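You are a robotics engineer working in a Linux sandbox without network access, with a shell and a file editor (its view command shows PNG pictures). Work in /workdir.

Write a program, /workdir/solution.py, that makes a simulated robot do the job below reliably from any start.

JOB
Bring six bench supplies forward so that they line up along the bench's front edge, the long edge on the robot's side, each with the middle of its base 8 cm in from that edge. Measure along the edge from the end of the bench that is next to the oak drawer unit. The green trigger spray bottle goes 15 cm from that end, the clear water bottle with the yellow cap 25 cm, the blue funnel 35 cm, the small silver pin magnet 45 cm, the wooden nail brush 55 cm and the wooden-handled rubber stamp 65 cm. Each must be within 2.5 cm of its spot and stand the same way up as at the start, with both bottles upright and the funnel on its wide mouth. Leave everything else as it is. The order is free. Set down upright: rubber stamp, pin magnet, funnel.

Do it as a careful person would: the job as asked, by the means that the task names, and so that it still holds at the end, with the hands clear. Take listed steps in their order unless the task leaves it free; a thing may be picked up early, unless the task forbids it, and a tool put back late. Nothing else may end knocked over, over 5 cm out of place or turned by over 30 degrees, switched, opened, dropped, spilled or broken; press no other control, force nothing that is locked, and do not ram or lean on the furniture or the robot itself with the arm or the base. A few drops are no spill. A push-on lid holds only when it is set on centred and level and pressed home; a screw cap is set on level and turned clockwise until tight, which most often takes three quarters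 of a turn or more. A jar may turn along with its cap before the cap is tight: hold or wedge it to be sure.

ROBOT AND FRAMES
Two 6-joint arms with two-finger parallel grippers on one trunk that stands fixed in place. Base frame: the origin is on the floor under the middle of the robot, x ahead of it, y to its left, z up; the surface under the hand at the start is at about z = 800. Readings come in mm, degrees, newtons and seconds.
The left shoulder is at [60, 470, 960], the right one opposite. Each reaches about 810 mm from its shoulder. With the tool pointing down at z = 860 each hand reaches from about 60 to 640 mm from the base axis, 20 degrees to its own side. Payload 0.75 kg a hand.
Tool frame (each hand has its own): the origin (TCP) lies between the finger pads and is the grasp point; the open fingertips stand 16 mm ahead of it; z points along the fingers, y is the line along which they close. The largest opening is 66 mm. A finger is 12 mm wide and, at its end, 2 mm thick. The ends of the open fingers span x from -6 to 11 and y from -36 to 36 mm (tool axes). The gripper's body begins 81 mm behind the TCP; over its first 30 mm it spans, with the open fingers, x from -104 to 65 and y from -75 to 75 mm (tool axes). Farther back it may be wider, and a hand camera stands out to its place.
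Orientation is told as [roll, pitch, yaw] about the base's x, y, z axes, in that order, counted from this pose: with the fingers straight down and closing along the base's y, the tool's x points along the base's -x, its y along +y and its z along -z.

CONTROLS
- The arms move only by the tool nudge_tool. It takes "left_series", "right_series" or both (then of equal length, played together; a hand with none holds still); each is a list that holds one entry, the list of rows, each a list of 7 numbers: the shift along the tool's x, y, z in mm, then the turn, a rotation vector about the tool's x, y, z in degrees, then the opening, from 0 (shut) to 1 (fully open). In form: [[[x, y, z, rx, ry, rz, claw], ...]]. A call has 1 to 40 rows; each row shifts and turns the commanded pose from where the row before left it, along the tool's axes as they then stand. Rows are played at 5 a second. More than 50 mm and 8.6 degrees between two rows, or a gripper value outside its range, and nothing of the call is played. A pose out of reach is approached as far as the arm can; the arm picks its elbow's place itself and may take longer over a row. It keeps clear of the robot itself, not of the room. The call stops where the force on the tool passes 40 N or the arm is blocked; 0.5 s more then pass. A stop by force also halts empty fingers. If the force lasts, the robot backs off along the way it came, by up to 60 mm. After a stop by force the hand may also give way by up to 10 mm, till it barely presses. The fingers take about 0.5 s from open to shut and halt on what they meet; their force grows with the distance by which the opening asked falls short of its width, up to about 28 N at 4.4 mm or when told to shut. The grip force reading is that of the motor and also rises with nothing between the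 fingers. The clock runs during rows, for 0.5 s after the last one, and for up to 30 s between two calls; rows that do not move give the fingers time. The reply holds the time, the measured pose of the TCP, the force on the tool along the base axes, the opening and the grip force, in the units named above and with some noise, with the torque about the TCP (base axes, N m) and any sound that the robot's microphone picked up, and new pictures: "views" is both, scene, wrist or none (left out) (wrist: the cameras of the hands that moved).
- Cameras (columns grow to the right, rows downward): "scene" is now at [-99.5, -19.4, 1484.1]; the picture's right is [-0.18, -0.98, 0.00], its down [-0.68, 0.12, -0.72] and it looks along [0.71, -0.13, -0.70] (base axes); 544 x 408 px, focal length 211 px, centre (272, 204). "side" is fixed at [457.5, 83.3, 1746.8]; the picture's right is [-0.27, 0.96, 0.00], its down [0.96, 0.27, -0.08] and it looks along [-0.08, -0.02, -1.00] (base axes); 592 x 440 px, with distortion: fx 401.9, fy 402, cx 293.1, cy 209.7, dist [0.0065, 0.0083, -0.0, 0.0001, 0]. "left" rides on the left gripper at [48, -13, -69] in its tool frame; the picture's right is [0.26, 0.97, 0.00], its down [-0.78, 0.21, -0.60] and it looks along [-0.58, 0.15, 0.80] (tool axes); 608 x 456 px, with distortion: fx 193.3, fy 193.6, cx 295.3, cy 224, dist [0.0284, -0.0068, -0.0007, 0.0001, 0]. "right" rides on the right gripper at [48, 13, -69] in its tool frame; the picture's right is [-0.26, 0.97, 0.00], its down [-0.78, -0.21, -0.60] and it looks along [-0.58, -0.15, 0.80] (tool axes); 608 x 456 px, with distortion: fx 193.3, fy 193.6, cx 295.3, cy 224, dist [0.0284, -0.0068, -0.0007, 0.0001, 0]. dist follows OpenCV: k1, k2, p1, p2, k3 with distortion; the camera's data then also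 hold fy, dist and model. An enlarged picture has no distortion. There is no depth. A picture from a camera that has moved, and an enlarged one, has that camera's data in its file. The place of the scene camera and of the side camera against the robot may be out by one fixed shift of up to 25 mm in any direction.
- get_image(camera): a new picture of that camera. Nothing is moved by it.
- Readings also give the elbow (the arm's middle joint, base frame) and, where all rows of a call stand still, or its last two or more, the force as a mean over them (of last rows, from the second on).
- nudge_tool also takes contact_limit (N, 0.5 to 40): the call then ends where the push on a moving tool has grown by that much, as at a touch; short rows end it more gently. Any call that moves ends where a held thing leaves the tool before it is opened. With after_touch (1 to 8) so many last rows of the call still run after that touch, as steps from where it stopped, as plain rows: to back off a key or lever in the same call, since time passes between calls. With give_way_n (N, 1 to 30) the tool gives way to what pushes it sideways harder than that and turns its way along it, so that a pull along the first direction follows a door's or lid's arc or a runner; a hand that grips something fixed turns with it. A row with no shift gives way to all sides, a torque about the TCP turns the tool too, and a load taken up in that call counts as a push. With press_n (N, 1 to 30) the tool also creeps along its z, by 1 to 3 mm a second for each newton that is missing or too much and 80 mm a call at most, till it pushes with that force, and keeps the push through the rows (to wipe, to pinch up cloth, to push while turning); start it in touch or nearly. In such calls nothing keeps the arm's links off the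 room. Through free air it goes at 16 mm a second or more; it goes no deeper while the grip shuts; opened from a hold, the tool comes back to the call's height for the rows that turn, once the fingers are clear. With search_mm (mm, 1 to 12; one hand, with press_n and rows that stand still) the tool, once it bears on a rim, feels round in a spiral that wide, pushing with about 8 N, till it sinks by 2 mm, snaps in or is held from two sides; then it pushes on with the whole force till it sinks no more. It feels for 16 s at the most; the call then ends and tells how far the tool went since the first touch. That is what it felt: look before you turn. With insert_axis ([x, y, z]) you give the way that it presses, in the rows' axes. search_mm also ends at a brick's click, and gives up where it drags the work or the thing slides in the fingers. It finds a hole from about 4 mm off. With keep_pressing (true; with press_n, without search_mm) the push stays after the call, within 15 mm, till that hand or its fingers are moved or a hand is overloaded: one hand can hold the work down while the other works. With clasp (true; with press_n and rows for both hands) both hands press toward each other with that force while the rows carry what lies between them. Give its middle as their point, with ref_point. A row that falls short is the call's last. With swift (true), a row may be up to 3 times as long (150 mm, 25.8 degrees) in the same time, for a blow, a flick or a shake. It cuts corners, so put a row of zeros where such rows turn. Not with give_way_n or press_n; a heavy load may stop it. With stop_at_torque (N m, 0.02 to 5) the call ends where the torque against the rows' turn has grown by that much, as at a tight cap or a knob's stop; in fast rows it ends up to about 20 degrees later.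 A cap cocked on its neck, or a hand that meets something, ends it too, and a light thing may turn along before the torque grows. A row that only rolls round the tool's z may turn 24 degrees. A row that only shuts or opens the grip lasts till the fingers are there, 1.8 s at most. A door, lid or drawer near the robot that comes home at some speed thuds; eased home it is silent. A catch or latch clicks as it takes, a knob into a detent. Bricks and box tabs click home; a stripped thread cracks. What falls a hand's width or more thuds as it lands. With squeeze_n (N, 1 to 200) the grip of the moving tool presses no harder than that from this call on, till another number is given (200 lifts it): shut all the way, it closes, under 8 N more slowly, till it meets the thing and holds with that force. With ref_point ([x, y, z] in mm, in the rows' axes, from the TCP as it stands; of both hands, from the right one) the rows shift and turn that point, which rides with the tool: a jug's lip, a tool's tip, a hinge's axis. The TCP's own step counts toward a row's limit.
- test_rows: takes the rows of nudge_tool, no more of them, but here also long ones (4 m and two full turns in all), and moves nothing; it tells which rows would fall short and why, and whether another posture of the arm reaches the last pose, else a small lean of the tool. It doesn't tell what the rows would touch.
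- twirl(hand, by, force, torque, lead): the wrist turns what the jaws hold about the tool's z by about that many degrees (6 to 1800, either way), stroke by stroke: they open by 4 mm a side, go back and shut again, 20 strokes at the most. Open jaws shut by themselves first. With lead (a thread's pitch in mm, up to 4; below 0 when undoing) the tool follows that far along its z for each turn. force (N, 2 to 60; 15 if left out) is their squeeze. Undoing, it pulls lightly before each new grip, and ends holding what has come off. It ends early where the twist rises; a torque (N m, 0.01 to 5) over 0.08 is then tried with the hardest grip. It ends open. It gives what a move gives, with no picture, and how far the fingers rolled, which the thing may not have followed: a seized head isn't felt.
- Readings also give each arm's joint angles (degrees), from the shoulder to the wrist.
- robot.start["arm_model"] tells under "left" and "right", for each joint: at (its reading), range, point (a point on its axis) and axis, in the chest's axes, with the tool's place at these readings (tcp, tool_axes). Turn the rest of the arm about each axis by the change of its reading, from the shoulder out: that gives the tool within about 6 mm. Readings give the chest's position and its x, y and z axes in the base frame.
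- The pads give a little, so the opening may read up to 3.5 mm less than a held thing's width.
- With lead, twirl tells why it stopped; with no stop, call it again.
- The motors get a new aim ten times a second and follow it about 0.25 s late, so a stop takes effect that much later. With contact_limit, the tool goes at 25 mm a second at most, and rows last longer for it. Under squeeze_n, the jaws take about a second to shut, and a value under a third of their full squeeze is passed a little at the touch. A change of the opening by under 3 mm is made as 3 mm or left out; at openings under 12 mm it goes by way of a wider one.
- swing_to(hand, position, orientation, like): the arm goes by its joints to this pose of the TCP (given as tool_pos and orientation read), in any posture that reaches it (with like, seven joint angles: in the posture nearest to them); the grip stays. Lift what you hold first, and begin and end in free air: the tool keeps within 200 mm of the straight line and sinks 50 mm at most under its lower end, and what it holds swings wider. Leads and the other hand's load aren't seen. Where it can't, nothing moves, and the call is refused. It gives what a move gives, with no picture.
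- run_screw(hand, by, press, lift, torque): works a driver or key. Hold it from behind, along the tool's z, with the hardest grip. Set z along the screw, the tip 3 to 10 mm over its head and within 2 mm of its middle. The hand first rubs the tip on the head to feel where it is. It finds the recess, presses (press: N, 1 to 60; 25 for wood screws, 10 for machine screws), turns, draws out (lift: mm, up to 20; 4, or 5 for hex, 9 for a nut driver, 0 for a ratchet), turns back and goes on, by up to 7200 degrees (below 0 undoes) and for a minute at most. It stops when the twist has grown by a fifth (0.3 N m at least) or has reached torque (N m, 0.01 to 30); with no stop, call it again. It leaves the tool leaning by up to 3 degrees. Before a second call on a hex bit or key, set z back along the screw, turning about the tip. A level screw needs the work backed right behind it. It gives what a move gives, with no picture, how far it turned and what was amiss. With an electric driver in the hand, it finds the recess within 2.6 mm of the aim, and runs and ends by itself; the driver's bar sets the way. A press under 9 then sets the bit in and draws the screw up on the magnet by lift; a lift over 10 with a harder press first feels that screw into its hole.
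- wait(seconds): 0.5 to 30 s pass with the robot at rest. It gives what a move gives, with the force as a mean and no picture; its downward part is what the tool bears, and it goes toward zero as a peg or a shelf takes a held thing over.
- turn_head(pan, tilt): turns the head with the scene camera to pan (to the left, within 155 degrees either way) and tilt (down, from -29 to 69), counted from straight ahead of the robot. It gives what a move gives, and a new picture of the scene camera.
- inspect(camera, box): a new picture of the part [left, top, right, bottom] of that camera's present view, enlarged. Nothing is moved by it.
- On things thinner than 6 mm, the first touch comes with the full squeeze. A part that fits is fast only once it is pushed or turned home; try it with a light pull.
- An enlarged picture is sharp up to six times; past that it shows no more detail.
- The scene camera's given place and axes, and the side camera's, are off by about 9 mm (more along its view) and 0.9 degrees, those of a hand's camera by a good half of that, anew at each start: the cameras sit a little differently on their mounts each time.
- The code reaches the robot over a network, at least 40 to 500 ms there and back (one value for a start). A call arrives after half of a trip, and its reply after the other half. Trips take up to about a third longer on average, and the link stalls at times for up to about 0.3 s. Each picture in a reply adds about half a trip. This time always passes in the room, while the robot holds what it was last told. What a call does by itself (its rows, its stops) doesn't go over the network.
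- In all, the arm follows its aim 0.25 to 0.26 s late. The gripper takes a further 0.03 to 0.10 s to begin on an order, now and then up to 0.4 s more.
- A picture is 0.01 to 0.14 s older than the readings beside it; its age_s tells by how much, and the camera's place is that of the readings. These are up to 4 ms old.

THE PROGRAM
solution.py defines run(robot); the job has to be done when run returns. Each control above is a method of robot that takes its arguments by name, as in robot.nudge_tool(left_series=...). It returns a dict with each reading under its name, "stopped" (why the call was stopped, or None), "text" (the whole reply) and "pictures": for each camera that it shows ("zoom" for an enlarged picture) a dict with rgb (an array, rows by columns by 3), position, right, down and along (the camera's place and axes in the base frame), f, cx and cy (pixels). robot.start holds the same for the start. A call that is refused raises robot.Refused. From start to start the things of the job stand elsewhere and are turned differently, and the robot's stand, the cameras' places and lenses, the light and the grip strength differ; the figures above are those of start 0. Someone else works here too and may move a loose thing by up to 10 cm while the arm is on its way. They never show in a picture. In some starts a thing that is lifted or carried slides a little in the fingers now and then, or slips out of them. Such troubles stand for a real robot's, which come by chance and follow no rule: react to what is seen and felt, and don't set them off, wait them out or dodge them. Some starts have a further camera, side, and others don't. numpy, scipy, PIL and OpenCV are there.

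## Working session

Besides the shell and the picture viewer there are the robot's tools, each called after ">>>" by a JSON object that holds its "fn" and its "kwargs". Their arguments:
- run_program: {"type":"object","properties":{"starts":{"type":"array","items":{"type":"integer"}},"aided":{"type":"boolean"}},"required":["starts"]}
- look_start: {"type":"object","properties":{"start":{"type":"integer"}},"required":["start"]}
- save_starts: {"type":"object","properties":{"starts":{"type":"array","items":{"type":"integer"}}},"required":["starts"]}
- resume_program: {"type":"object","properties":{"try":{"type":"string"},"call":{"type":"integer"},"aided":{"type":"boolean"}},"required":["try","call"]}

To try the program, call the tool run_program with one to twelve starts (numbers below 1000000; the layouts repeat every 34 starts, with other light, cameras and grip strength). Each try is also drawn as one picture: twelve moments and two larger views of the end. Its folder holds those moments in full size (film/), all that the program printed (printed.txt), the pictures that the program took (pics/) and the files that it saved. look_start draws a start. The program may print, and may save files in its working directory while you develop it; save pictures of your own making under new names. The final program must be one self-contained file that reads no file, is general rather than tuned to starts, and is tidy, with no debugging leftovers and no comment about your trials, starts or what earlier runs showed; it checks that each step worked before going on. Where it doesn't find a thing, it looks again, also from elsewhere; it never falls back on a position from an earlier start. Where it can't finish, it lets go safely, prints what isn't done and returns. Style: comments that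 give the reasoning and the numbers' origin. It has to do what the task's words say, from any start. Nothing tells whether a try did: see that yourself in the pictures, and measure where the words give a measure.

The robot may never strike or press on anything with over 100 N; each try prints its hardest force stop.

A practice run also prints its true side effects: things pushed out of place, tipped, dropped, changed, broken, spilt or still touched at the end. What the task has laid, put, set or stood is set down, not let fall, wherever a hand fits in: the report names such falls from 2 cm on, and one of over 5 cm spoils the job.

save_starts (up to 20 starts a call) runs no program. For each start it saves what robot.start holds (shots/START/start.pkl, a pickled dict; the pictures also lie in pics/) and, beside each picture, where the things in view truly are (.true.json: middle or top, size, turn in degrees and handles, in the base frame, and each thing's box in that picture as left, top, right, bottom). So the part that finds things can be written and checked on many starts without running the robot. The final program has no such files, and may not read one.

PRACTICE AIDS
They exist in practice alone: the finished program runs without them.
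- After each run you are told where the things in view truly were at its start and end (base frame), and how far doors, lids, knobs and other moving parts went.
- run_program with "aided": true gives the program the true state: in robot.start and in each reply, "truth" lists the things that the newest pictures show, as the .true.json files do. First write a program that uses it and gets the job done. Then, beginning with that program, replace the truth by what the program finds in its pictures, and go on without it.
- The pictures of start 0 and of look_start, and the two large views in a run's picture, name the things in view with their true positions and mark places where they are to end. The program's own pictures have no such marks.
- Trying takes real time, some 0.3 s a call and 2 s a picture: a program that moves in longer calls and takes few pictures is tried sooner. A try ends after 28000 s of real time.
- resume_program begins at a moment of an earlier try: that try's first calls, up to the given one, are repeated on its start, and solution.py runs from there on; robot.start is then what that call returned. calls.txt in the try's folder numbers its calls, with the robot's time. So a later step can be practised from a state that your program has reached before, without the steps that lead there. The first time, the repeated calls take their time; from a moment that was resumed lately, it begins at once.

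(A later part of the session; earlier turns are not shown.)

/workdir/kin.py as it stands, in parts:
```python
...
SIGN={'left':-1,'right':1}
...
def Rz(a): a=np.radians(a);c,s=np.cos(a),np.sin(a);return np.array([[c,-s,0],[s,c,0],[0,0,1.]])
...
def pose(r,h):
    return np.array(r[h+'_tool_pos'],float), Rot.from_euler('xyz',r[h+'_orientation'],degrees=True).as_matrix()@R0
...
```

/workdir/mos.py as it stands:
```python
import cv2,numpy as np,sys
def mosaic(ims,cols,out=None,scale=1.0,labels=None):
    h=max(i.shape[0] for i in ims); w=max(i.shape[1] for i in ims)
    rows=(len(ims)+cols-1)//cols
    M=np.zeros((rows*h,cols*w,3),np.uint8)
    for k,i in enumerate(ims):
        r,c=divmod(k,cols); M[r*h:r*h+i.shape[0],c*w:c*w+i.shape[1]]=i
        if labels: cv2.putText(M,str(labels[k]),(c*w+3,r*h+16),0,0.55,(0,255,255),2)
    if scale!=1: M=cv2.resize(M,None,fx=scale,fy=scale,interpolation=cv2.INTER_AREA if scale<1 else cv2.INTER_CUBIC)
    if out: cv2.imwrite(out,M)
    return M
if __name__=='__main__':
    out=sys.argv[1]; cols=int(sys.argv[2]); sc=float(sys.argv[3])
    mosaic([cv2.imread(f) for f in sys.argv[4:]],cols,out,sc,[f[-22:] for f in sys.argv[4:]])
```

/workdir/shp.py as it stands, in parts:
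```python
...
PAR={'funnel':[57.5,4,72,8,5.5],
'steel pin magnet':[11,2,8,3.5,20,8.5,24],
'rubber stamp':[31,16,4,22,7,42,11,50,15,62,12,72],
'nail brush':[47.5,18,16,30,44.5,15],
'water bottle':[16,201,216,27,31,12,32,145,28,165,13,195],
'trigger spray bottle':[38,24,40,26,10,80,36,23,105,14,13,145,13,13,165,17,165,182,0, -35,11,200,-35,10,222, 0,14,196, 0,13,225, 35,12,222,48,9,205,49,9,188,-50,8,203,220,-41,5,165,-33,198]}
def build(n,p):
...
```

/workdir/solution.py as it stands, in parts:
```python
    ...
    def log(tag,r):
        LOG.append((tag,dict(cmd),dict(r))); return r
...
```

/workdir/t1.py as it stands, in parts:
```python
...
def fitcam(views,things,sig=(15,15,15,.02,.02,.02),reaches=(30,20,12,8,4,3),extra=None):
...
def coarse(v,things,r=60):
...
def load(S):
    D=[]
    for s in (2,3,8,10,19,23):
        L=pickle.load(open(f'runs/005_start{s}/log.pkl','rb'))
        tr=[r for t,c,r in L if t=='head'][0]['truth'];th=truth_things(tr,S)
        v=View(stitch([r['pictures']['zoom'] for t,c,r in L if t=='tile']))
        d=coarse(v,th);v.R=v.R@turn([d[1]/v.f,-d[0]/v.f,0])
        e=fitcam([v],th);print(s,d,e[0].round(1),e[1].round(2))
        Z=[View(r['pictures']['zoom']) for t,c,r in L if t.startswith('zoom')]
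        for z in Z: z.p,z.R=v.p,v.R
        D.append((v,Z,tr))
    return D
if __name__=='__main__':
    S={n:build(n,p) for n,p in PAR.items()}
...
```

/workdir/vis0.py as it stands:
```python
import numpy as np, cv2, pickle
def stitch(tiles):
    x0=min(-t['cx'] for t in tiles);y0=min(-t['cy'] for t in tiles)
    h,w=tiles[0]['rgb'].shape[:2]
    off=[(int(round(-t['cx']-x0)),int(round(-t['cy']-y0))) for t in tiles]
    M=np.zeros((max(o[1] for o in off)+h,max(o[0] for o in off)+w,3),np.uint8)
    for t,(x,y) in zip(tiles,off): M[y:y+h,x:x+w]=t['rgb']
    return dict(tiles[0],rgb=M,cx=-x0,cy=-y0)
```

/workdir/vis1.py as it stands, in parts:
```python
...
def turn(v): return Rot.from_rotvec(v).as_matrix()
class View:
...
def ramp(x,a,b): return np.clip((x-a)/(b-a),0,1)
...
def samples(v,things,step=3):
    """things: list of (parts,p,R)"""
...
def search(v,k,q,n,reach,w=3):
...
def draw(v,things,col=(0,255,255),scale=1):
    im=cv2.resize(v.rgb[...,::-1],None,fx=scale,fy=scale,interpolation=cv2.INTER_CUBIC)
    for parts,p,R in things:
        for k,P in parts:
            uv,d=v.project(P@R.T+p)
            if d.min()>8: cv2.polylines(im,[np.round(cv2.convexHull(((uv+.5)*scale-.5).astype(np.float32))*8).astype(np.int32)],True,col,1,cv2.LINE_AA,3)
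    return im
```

View /workdir/v/a.png

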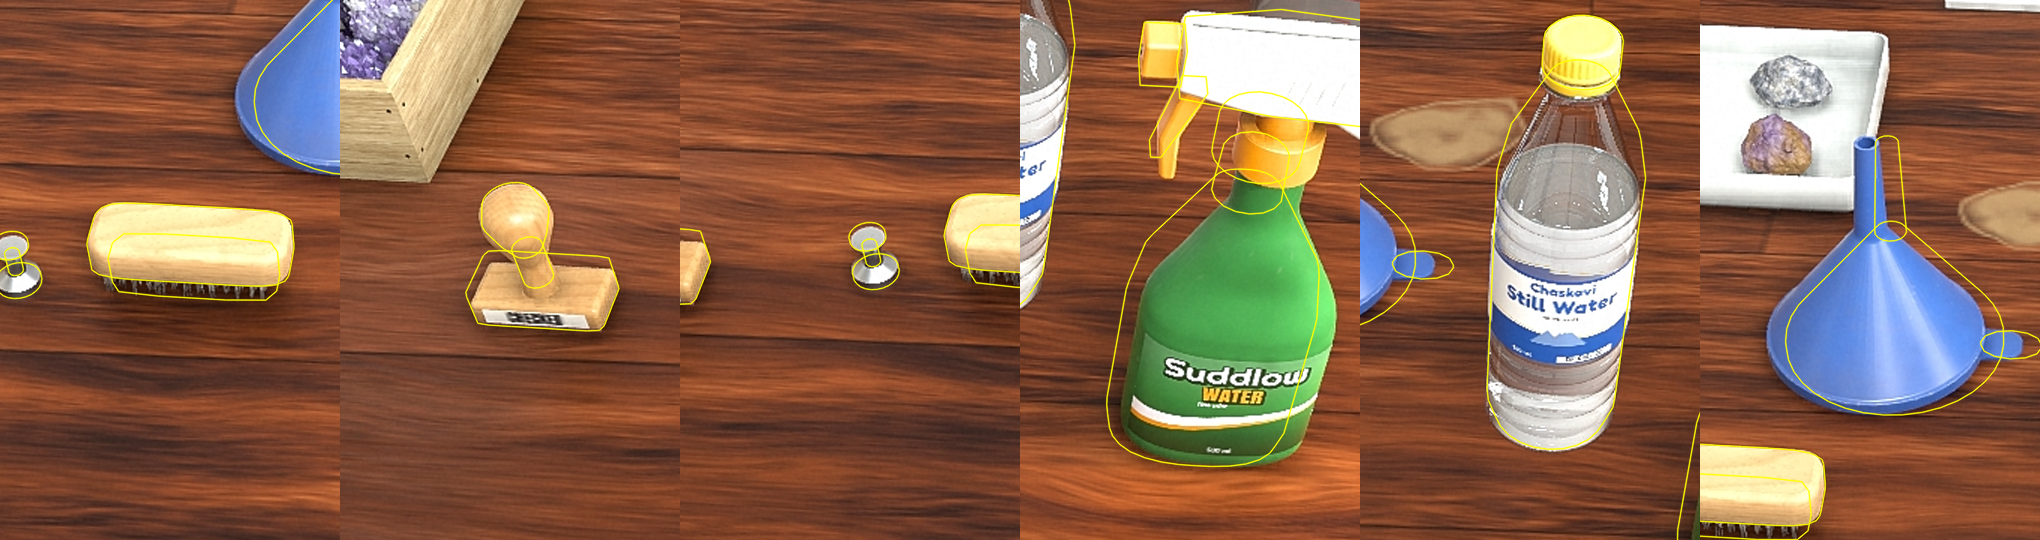

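```bash
cd /workdir; cat > t2.py <<'E'
import pickle,sys,json
import t1,shp
from t1 import *
np.set_printoptions(precision=1,suppress=True,linewidth=200)
AX={'funnel':-10,'trigger spray bottle':9.5}
PAR['trigger spray bottle']=[38,24,40,26,10,80,36,23,105,14,13,145,13,13,165,17,165,182,0, -44,11,200,-44,10,222, -9,14,196, -9,13,225, 26,12,222,39,9,205,40,9,188,-59,8,203,220,-50,5,165,-42,198]
PAR['water bottle']=[16,203,216,27,31,12,32,140,27,160,13,195]
PAR['rubber stamp']=[30,15,4,20,7,42,11,50,15,62,12,72]
PAR['laminate bench']=[30]
_b=shp.build
def build(n,p):
    if n=='laminate bench': return [('bench',np.array([(x,y,z) for x in(0,1100) for y in(-540,100) for z in(0,-p[0])],float))]
    return _b(n,p)
def tt(tr,S): return [(S[t['name']],np.array([*t['centre'][:2],800.])+Rz(t['yaw'])[:,0]*AX.get(t['name'],0),Rz(t['yaw'])) for t in tr if t['name'] in S and t['name']!='laminate bench']
t1.truth_things=tt
def shapefit(groups,PAR,build,reaches,sig=4,show=True):
    """groups: (views, [(name,p,R)], camsig)"""
    names=list(PAR);ofs=np.cumsum([0]+[len(PAR[n]) for n in names]);P0=np.concatenate([np.array(PAR[n],float) for n in names]);P=P0.copy();N=len(P)
    C0=[(g[0][0].p.copy(),g[0][0].R.copy()) for g in groups]
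    for reach in reaches:
        cur={n:P[ofs[i]:ofs[i+1]] for i,n in enumerate(names)};S={n:build(n,cur[n]) for n in names}
        dS={n:[np.stack([build(n,cur[n]+e)[j][1]-S[n][j][1] for e in np.eye(len(cur[n]))],-1) for j in range(len(S[n]))] for n in names}
        M=N+6*len(groups);rows=[]
        for gi,(views,th,cs) in enumerate(groups):
            for v in views:
                for s in samples(v,[(S[n],p,R) for n,p,R in th])[0]:
                    n_,p,R=th[s['i']];o,w=search(v,s['k'],s['q'],s['n'],reach)
                    c=(s['X']-v.p)@v.R;n=s['n'];g=(np.c_[n,-(n*c[:,:2]).sum(1)/c[:,2]]*v.f/c[:,2:])@v.R.T
                    if n_=='laminate bench': w=w*.2*((abs(s['X'][:,0]-p[0]+540)<1)|(abs(s['X'][:,1]-p[1]+1100)<1))
                    D=dS[n_][s['j']];D=D[s['a']]*(1-s['t'])[:,None,None]+D[s['b']]*s['t'][:,None,None]
                    k=names.index(n_)
                    rows.append((np.r_[ofs[k]:ofs[k+1],N+6*gi:N+6*gi+6],np.c_[np.einsum('ni,nik->nk',g@R,D),-g,-np.cross(s['X']-v.p,g)],o,w))
        pr=np.r_[np.full(N,1/sig**2),np.concatenate([1/np.square(g[2]) for g in groups])]
        e=np.r_[P-P0,np.concatenate([np.r_[g[0][0].p-c[0],Rot.from_matrix(g[0][0].R@c[1].T).as_rotvec()] for g,c in zip(groups,C0)])];x=np.zeros(M)
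        for sc in(reach,reach/2,max(reach/4,1)):
            H=np.diag(pr);b=-pr*e;rs=[]
            for ix,A,o,w in rows:
                r=o-A@x[ix];w2=w/(1+(r/sc)**2)**2*.2;H[np.ix_(ix,ix)]+=A.T@(A*w2[:,None]);b[ix]+=A.T@(w2*o);rs.append(r[w>.3])
            x=np.linalg.solve(H,b)
        P+=x[:N]
        for gi,g in enumerate(groups):
            d=x[N+6*gi:][:6];pn,Rn=g[0][0].p+d[:3],turn(d[3:])@g[0][0].R
            for v in g[0]: v.p,v.R=pn,Rn
        if show: print(reach,np.median(abs(np.concatenate(rs))).round(2),end='; ')
    return {n:P[ofs[i]:ofs[i+1]].round(1).tolist() for i,n in enumerate(names)}
def named(tr): return [(t['name'],np.array([*t['centre'][:2],800.])+Rz(t['yaw'])[:,0]*AX.get(t['name'],0),Rz(t['yaw'])) for t in tr if t['name'] in PAR]
if __name__=='__main__':
    S={n:build(n,p) for n,p in PAR.items()}
    D=load(S);G=[([v]+Z,named(tr),(15,15,15,.02,.02,.02)) for v,Z,tr in D]
    L=pickle.load(open('runs/004_start0/log.pkl','rb'));tr=[r for t,c,r in L if t=='head'][0]['truth'];W=[]
    for k,(t,c,r) in enumerate(L):
        if t.startswith('look') and 'water' not in t:
            v=View(list(r['pictures'].values())[0]);z=View(L[k+1][2]['pictures']['zoom']);th=tt(tr,S)
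            d=coarse(v,th,30);R1=v.R.copy();p1=v.p.copy();v.R=z.R=v.R@turn([d[1]/v.f,-d[0]/v.f,0])
            fitcam([v,z],th,(8,8,8,.05,.05,.05),(20,12,12,8,8,4,3));print(t,d,R1.T@(v.p-p1),Rot.from_matrix(v.R@R1.T).as_rotvec(degrees=True));W.append(z)
            G.append(([v,z],named(tr)[:1]+named(tr)[2:],(8,8,8,.05,.05,.05)))
    out=shapefit(G,PAR,build,(10,8,6,5,4,3,3))
    print()
    for n in out: print(n,out[n])
    json.dump(out,open('par.json','w'))
    S={n:build(n,p) for n,p in out.items()}
    v,Z,tr=D[1];th=tt(tr,S)
    A=mosaic([draw(z,th,scale=1.5)[36:576,238:578] for z in Z],6)
    B=mosaic([draw(z,tt(L[-1][2]['truth']+[r for t,c,r in L if t=='head'][0]['truth'],S))[:400,100:508] for z in W],5)
    mosaic([A,B],1,'v/a.png')
E
python3 t2.py
```

```text
2 [-11   8] [-19.1 -10.7  16.9] [ 0.7 -0.1  0.5]
3 [12 -8] [  7.6   9.  -10.9] [-0.2 -0.1 -0.6]
8 [  7 -10] [-5.5  4.2 -4. ] [-0.3 -0.4 -0.1]
10 [ -8 -15] [ -7.5 -15.1   1.4] [ 0.2 -0.2  1.1]
19 [ 4 11] [-4.5  7.   2.8] [-0.4  0.  -0.2]
23 [4 3] [8.  8.4 8.6] [ 0.   0.8 -0.7]
look trigger spray bottle [ 19 -15] [-8.5  8.6  0.6] [ 1.6  1.1 -2.7]
look funnel [-16   4] [0.2 7.5 5.8] [-3.4  1.9  5. ]
look steel pin magnet [-13 -28] [-3.7 10.5 -4.6] [-2.6  1.5  5.2]
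look rubber stamp [-5 -2] [-0.5  6.   0.1] [-3.8  1.8  3.5]
look nail brush [-4 -1] [-0.1  4.6 -0.2] [-3.8  1.8  3.1]
10 0.58; 8 0.52; 6 0.45; 5 0.43; 4 0.4; 3 0.37; 3 0.36; 
funnel [57.1, 5.2, 71.5, 8.7, 5.9]
steel pin magnet [10.6, 5.6, 8.0, 4.2, 20.0, 7.3, 21.9]
rubber stamp [31.1, 15.5, 5.0, 14.6, 7.8, 37.5, 14.1, 52.6, 16.2, 61.2, 14.2, 69.4]
nail brush [47.1, 17.9, 16.3, 31.4, 46.0, 15.7]
water bottle [15.8, 198.0, 217.1, 28.5, 31.0, 14.0, 33.3, 126.4, 23.3, 158.4, 9.4, 197.3]
trigger spray bottle [39.8, 22.5, 39.7, 32.9, 12.9, 81.8, 29.9, 24.9, 101.8, 14.0, 11.9, 136.5, 13.1, 13.8, 162.1, 16.5, 162.9, 181.7, -1.2, -44.8, 11.2, 204.5, -44.6, 11.4, 224.4, -14.5, 13.1, 196.4, -9.1, 11.3, 222.7, 26.7, 10.7, 220.9, 32.7, 10.6, 207.7, 38.6, 6.5, 186.6, -59.2, 7.5, 207.2, 221.8, -45.9, 8.1, 158.4, -44.2, 200.9]
laminate bench [34.3]
```

View /workdir/v/a.png

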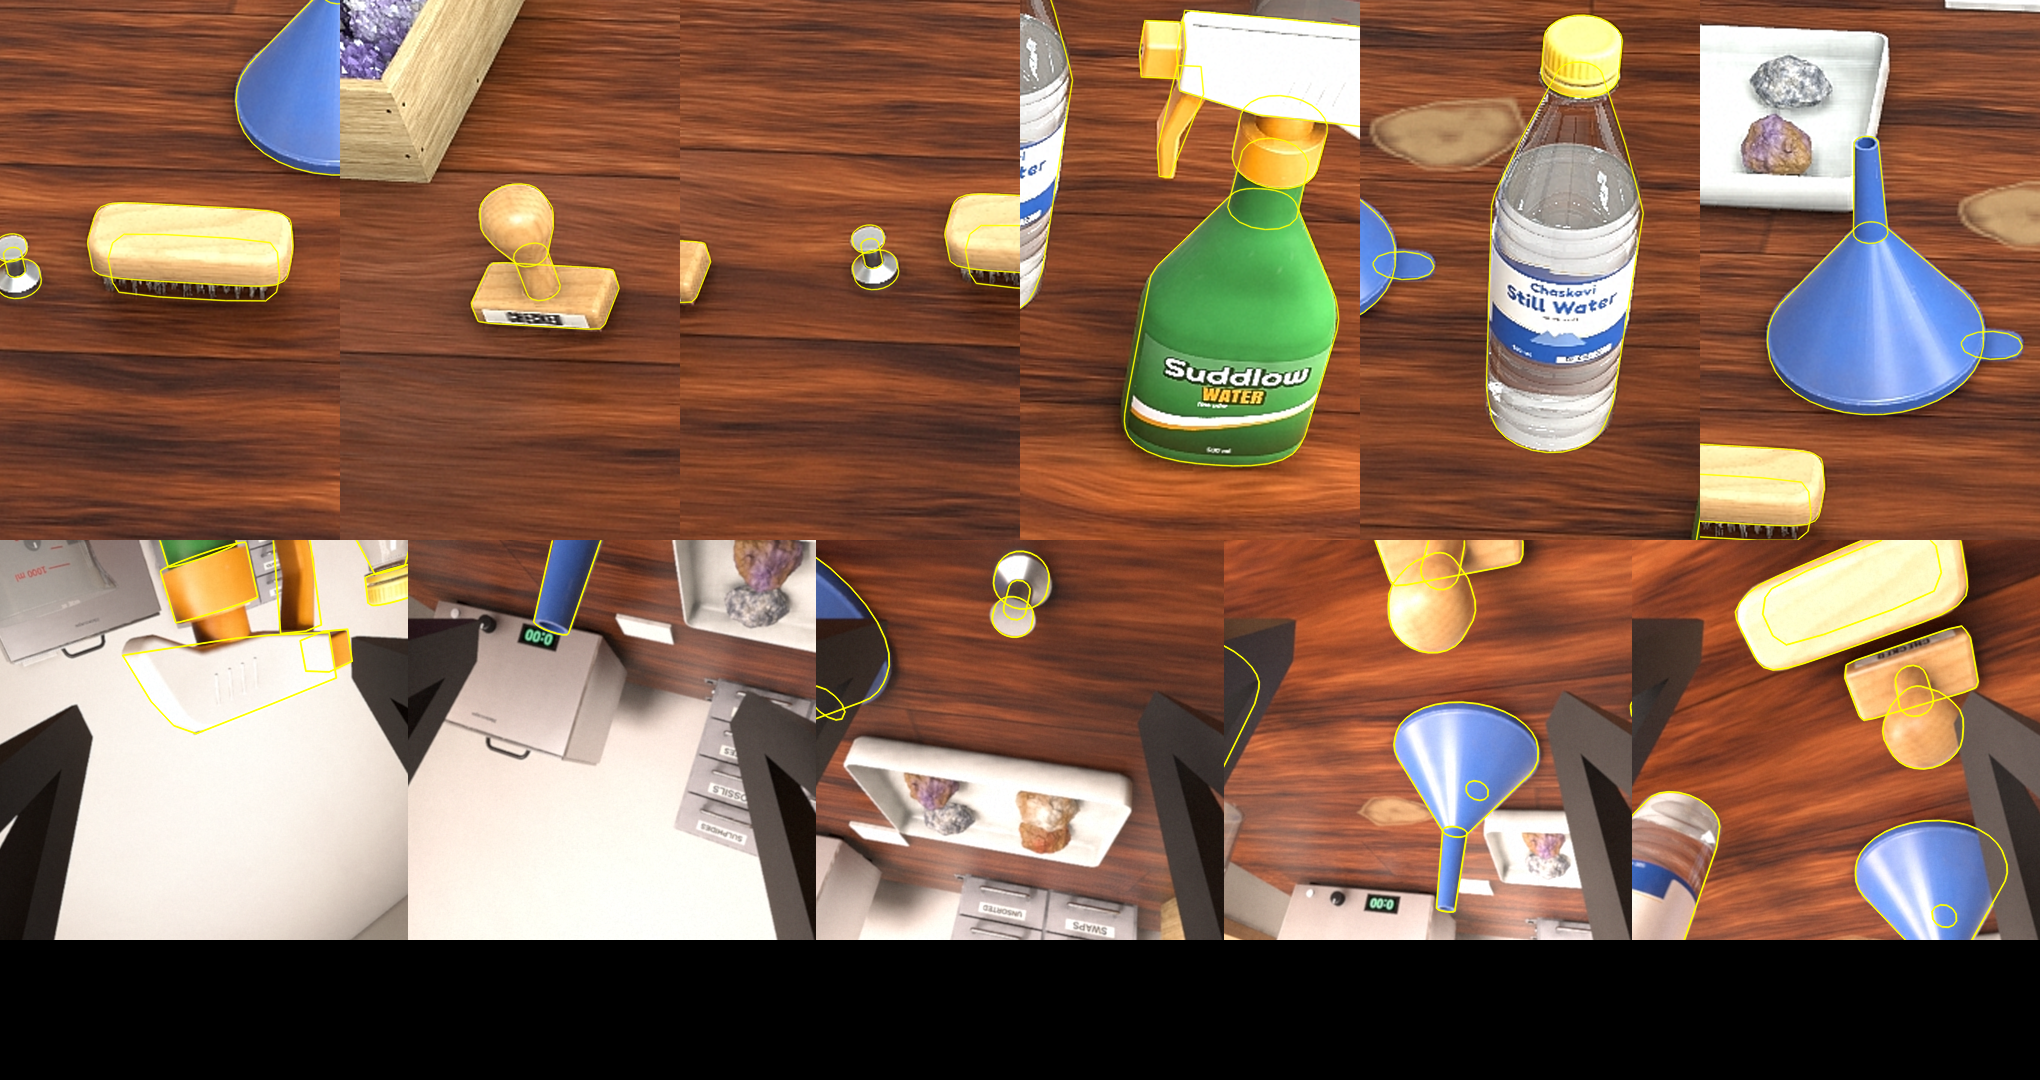

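```bash
cd /workdir; cat > t3.py <<'E'
from t2 import *
import vis1,t2
_c=vis1.colour
def colour(L,k):
    if k=='finger':
        a=L[...,0]-L[...,1];g=L[...,1];return ramp(g,4.9,4.6)*np.maximum(ramp(a,.45,.3),ramp(L[...,0],4.3,4.0))
    return _c(L,k)
vis1.colour=colour
# tip: x+,x-,t ; inner base: x+,x-,t ; outer kink: x+,x-,t,z ; bulge x+,x-,t,z (x2)
FP=[4,-4,2, 17,-17,2, 12,-12,17,-22,  15,-15,30,-32, 17,-17,36,-44, 19,-19,30,-56]
def fb(n,p):
    s=1 if n=='p' else -1
    tip=[(x,t,16) for x in p[:2] for t in(0,p[2])];inner=[(x,p[5],-55) for x in p[3:5]];kink=[(x,p[8],p[9]) for x in p[6:8]]
    bulge=[(x,p[k+2],p[k+3]) for k in(10,14,18) for x in p[k:k+2]]
    return [('finger',np.array(tip+inner+kink,float)),('finger',np.array(inner+kink+bulge,float)),('finger',np.array([(x,t,z) for x in(-22,22) for t in(3,30) for z in(-52,-64)],float))]
if __name__=='__main__':
    G=[];V=[]
    for s in (2,3,8,10,19,23):
        L=pickle.load(open(f'runs/005_start{s}/log.pkl','rb'))
        for h in SIGN:
            vs=[]
            for t,c,r in L:
                if t.startswith('finger '+h):
                    v=View(r['pictures'][h]);p,R=pose(r,h);v.p=R.T@(v.p-p);v.R=R.T@v.R;v.w=r[h+'_width'];vs.append(v)
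            V.append((vs,vs[0].p.copy(),vs[0].R.copy()))
    print([v.w for v in V[0][0]])
    P=np.array(FP,float);P0=P.copy();N=len(P);MIR=np.diag([1.,-1,1])
    def th(v,S): return [(S,np.array([0,v.w/2,0]),np.eye(3)),(S,np.array([0,-v.w/2,0]),MIR)]
    for it,reach in enumerate((30,25,20,15,12,10,8,6,5,4,4,3,3)):
        S=fb('p',P);dS=[np.stack([fb('p',P+e)[j][1]-S[j][1] for e in np.eye(N)],-1) for j in range(3)];rows=[]
        for gi,(vs,_,_) in enumerate(V):
            for v in vs:
                T=th(v,S)
                for s in samples(v,T)[0]:
                    if s['j']==2: continue
                    o,w=search(v,'finger',s['q'],s['n'],reach);w=w*(s['X'][:,2]>-50)*(1 if s['j']==0 else .05)
                    c=(s['X']-v.p)@v.R;n=s['n'];g=(np.c_[n,-(n*c[:,:2]).sum(1)/c[:,2]]*v.f/c[:,2:])@v.R.T
                    D=dS[s['j']];D=D[s['a']]*(1-s['t'])[:,None,None]+D[s['b']]*s['t'][:,None,None]
                    rows.append((np.r_[:N,N+6*gi:N+6*gi+6],np.c_[np.einsum('ni,nik->nk',g@T[s['i']][2],D),-g,-np.cross(s['X']-v.p,g)],o,w))
        pr=np.r_[np.full(N,1/8**2),np.tile(1/np.square([.7,.7,.7,.002,.002,.002]),len(V))]
        e=np.r_[P-P0,np.concatenate([np.r_[vs[0].p-p,Rot.from_matrix(vs[0].R@R.T).as_rotvec()] for vs,p,R in V])];x=np.zeros(len(e))
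        for sc in(reach,reach/2,max(reach/4,1)):
            H=np.diag(pr);b=-pr*e;rs=[]
            for ix,A,o,w in rows:
                r=o-A@x[ix];w2=w/(1+(r/sc)**2)**2*.3;H[np.ix_(ix,ix)]+=A.T@(A*w2[:,None]);b[ix]+=A.T@(w2*o);rs.append(r[w>.3])
            x=np.linalg.solve(H,b)
        P+=x[:N]
        for gi,(vs,_,_) in enumerate(V):
            d=x[N+6*gi:][:6];pn,Rn=vs[0].p+d[:3],turn(d[3:])@vs[0].R
            for v in vs: v.p,v.R=pn,Rn
        print(reach,np.median(abs(np.concatenate(rs))).round(2),end='; ')
    print();print(P)
    for vs,p,R in V: print(vs[0].p,vs[0].p-p,Rot.from_matrix(vs[0].R@R.T).as_rotvec(degrees=True))
    mosaic([draw(v,th(v,fb('p',P)))[120:] for k in(0,3) for v in V[k][0]],3,'v/a.png')
E
python3 t3.py
```

```text
[66.0, 33.1, 0.0]
30 0.39; 25 0.4; 20 0.41; 15 0.32; 12 0.31; 10 0.3; 8 0.29; 6 0.29; 5 0.29; 4 0.29; 4 0.31; 3 0.29; 3 0.29; 
[  7.2  -2.7   0.1  27.4 -27.    6.6  17.  -12.   20.9 -31.9  12.7 -15.   28.3 -33.7  26.7 -17.   24.6 -48.8  21.6 -19.   31.  -56.8]
[ 44.8  -6.9 -66.4] [-1.7  6.1  4. ] [-0.2  0.1  0.1]
[ 44.1  13.  -73. ] [-3.8 -0.2 -2.5] [-0.1 -0.2  0.1]
[ 47.1 -14.1 -76.2] [ 0.3 -1.7 -5.1] [ 0.  -0.1  0. ]
[ 44.8  17.3 -65.5] [-1.7  4.6  3.6] [-0.3 -0.  -0. ]
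[ 49.7 -10.2 -67.4] [4.7 2.1 0.4] [-0.   0.1 -0.1]
[ 45.8  13.3 -67.7] [-0.9  0.2  1.4] [ 0.1  0.  -0.1]
[ 44.1 -12.1 -68.3] [-1.9  0.9  2.2] [ 0.2 -0.  -0.3]
[ 49.4  16.2 -71.5] [ 1.4  3.  -0.7] [ 0.   0.  -0.2]
[ 47.3 -14.5 -73.1] [ 0.2 -1.8 -2.7] [ 0.  -0.1  0.1]
[ 50.1  15.2 -72.1] [ 3.1  1.8 -2.9] [-0.  0.  0.]
[ 47.8  -7.8 -64.7] [0.9 4.7 6.4] [-0.1  0.2 -0.3]
[ 45.3  18.9 -70.2] [-1.   6.5 -1. ] [ 0.1  0.  -0.5]
```

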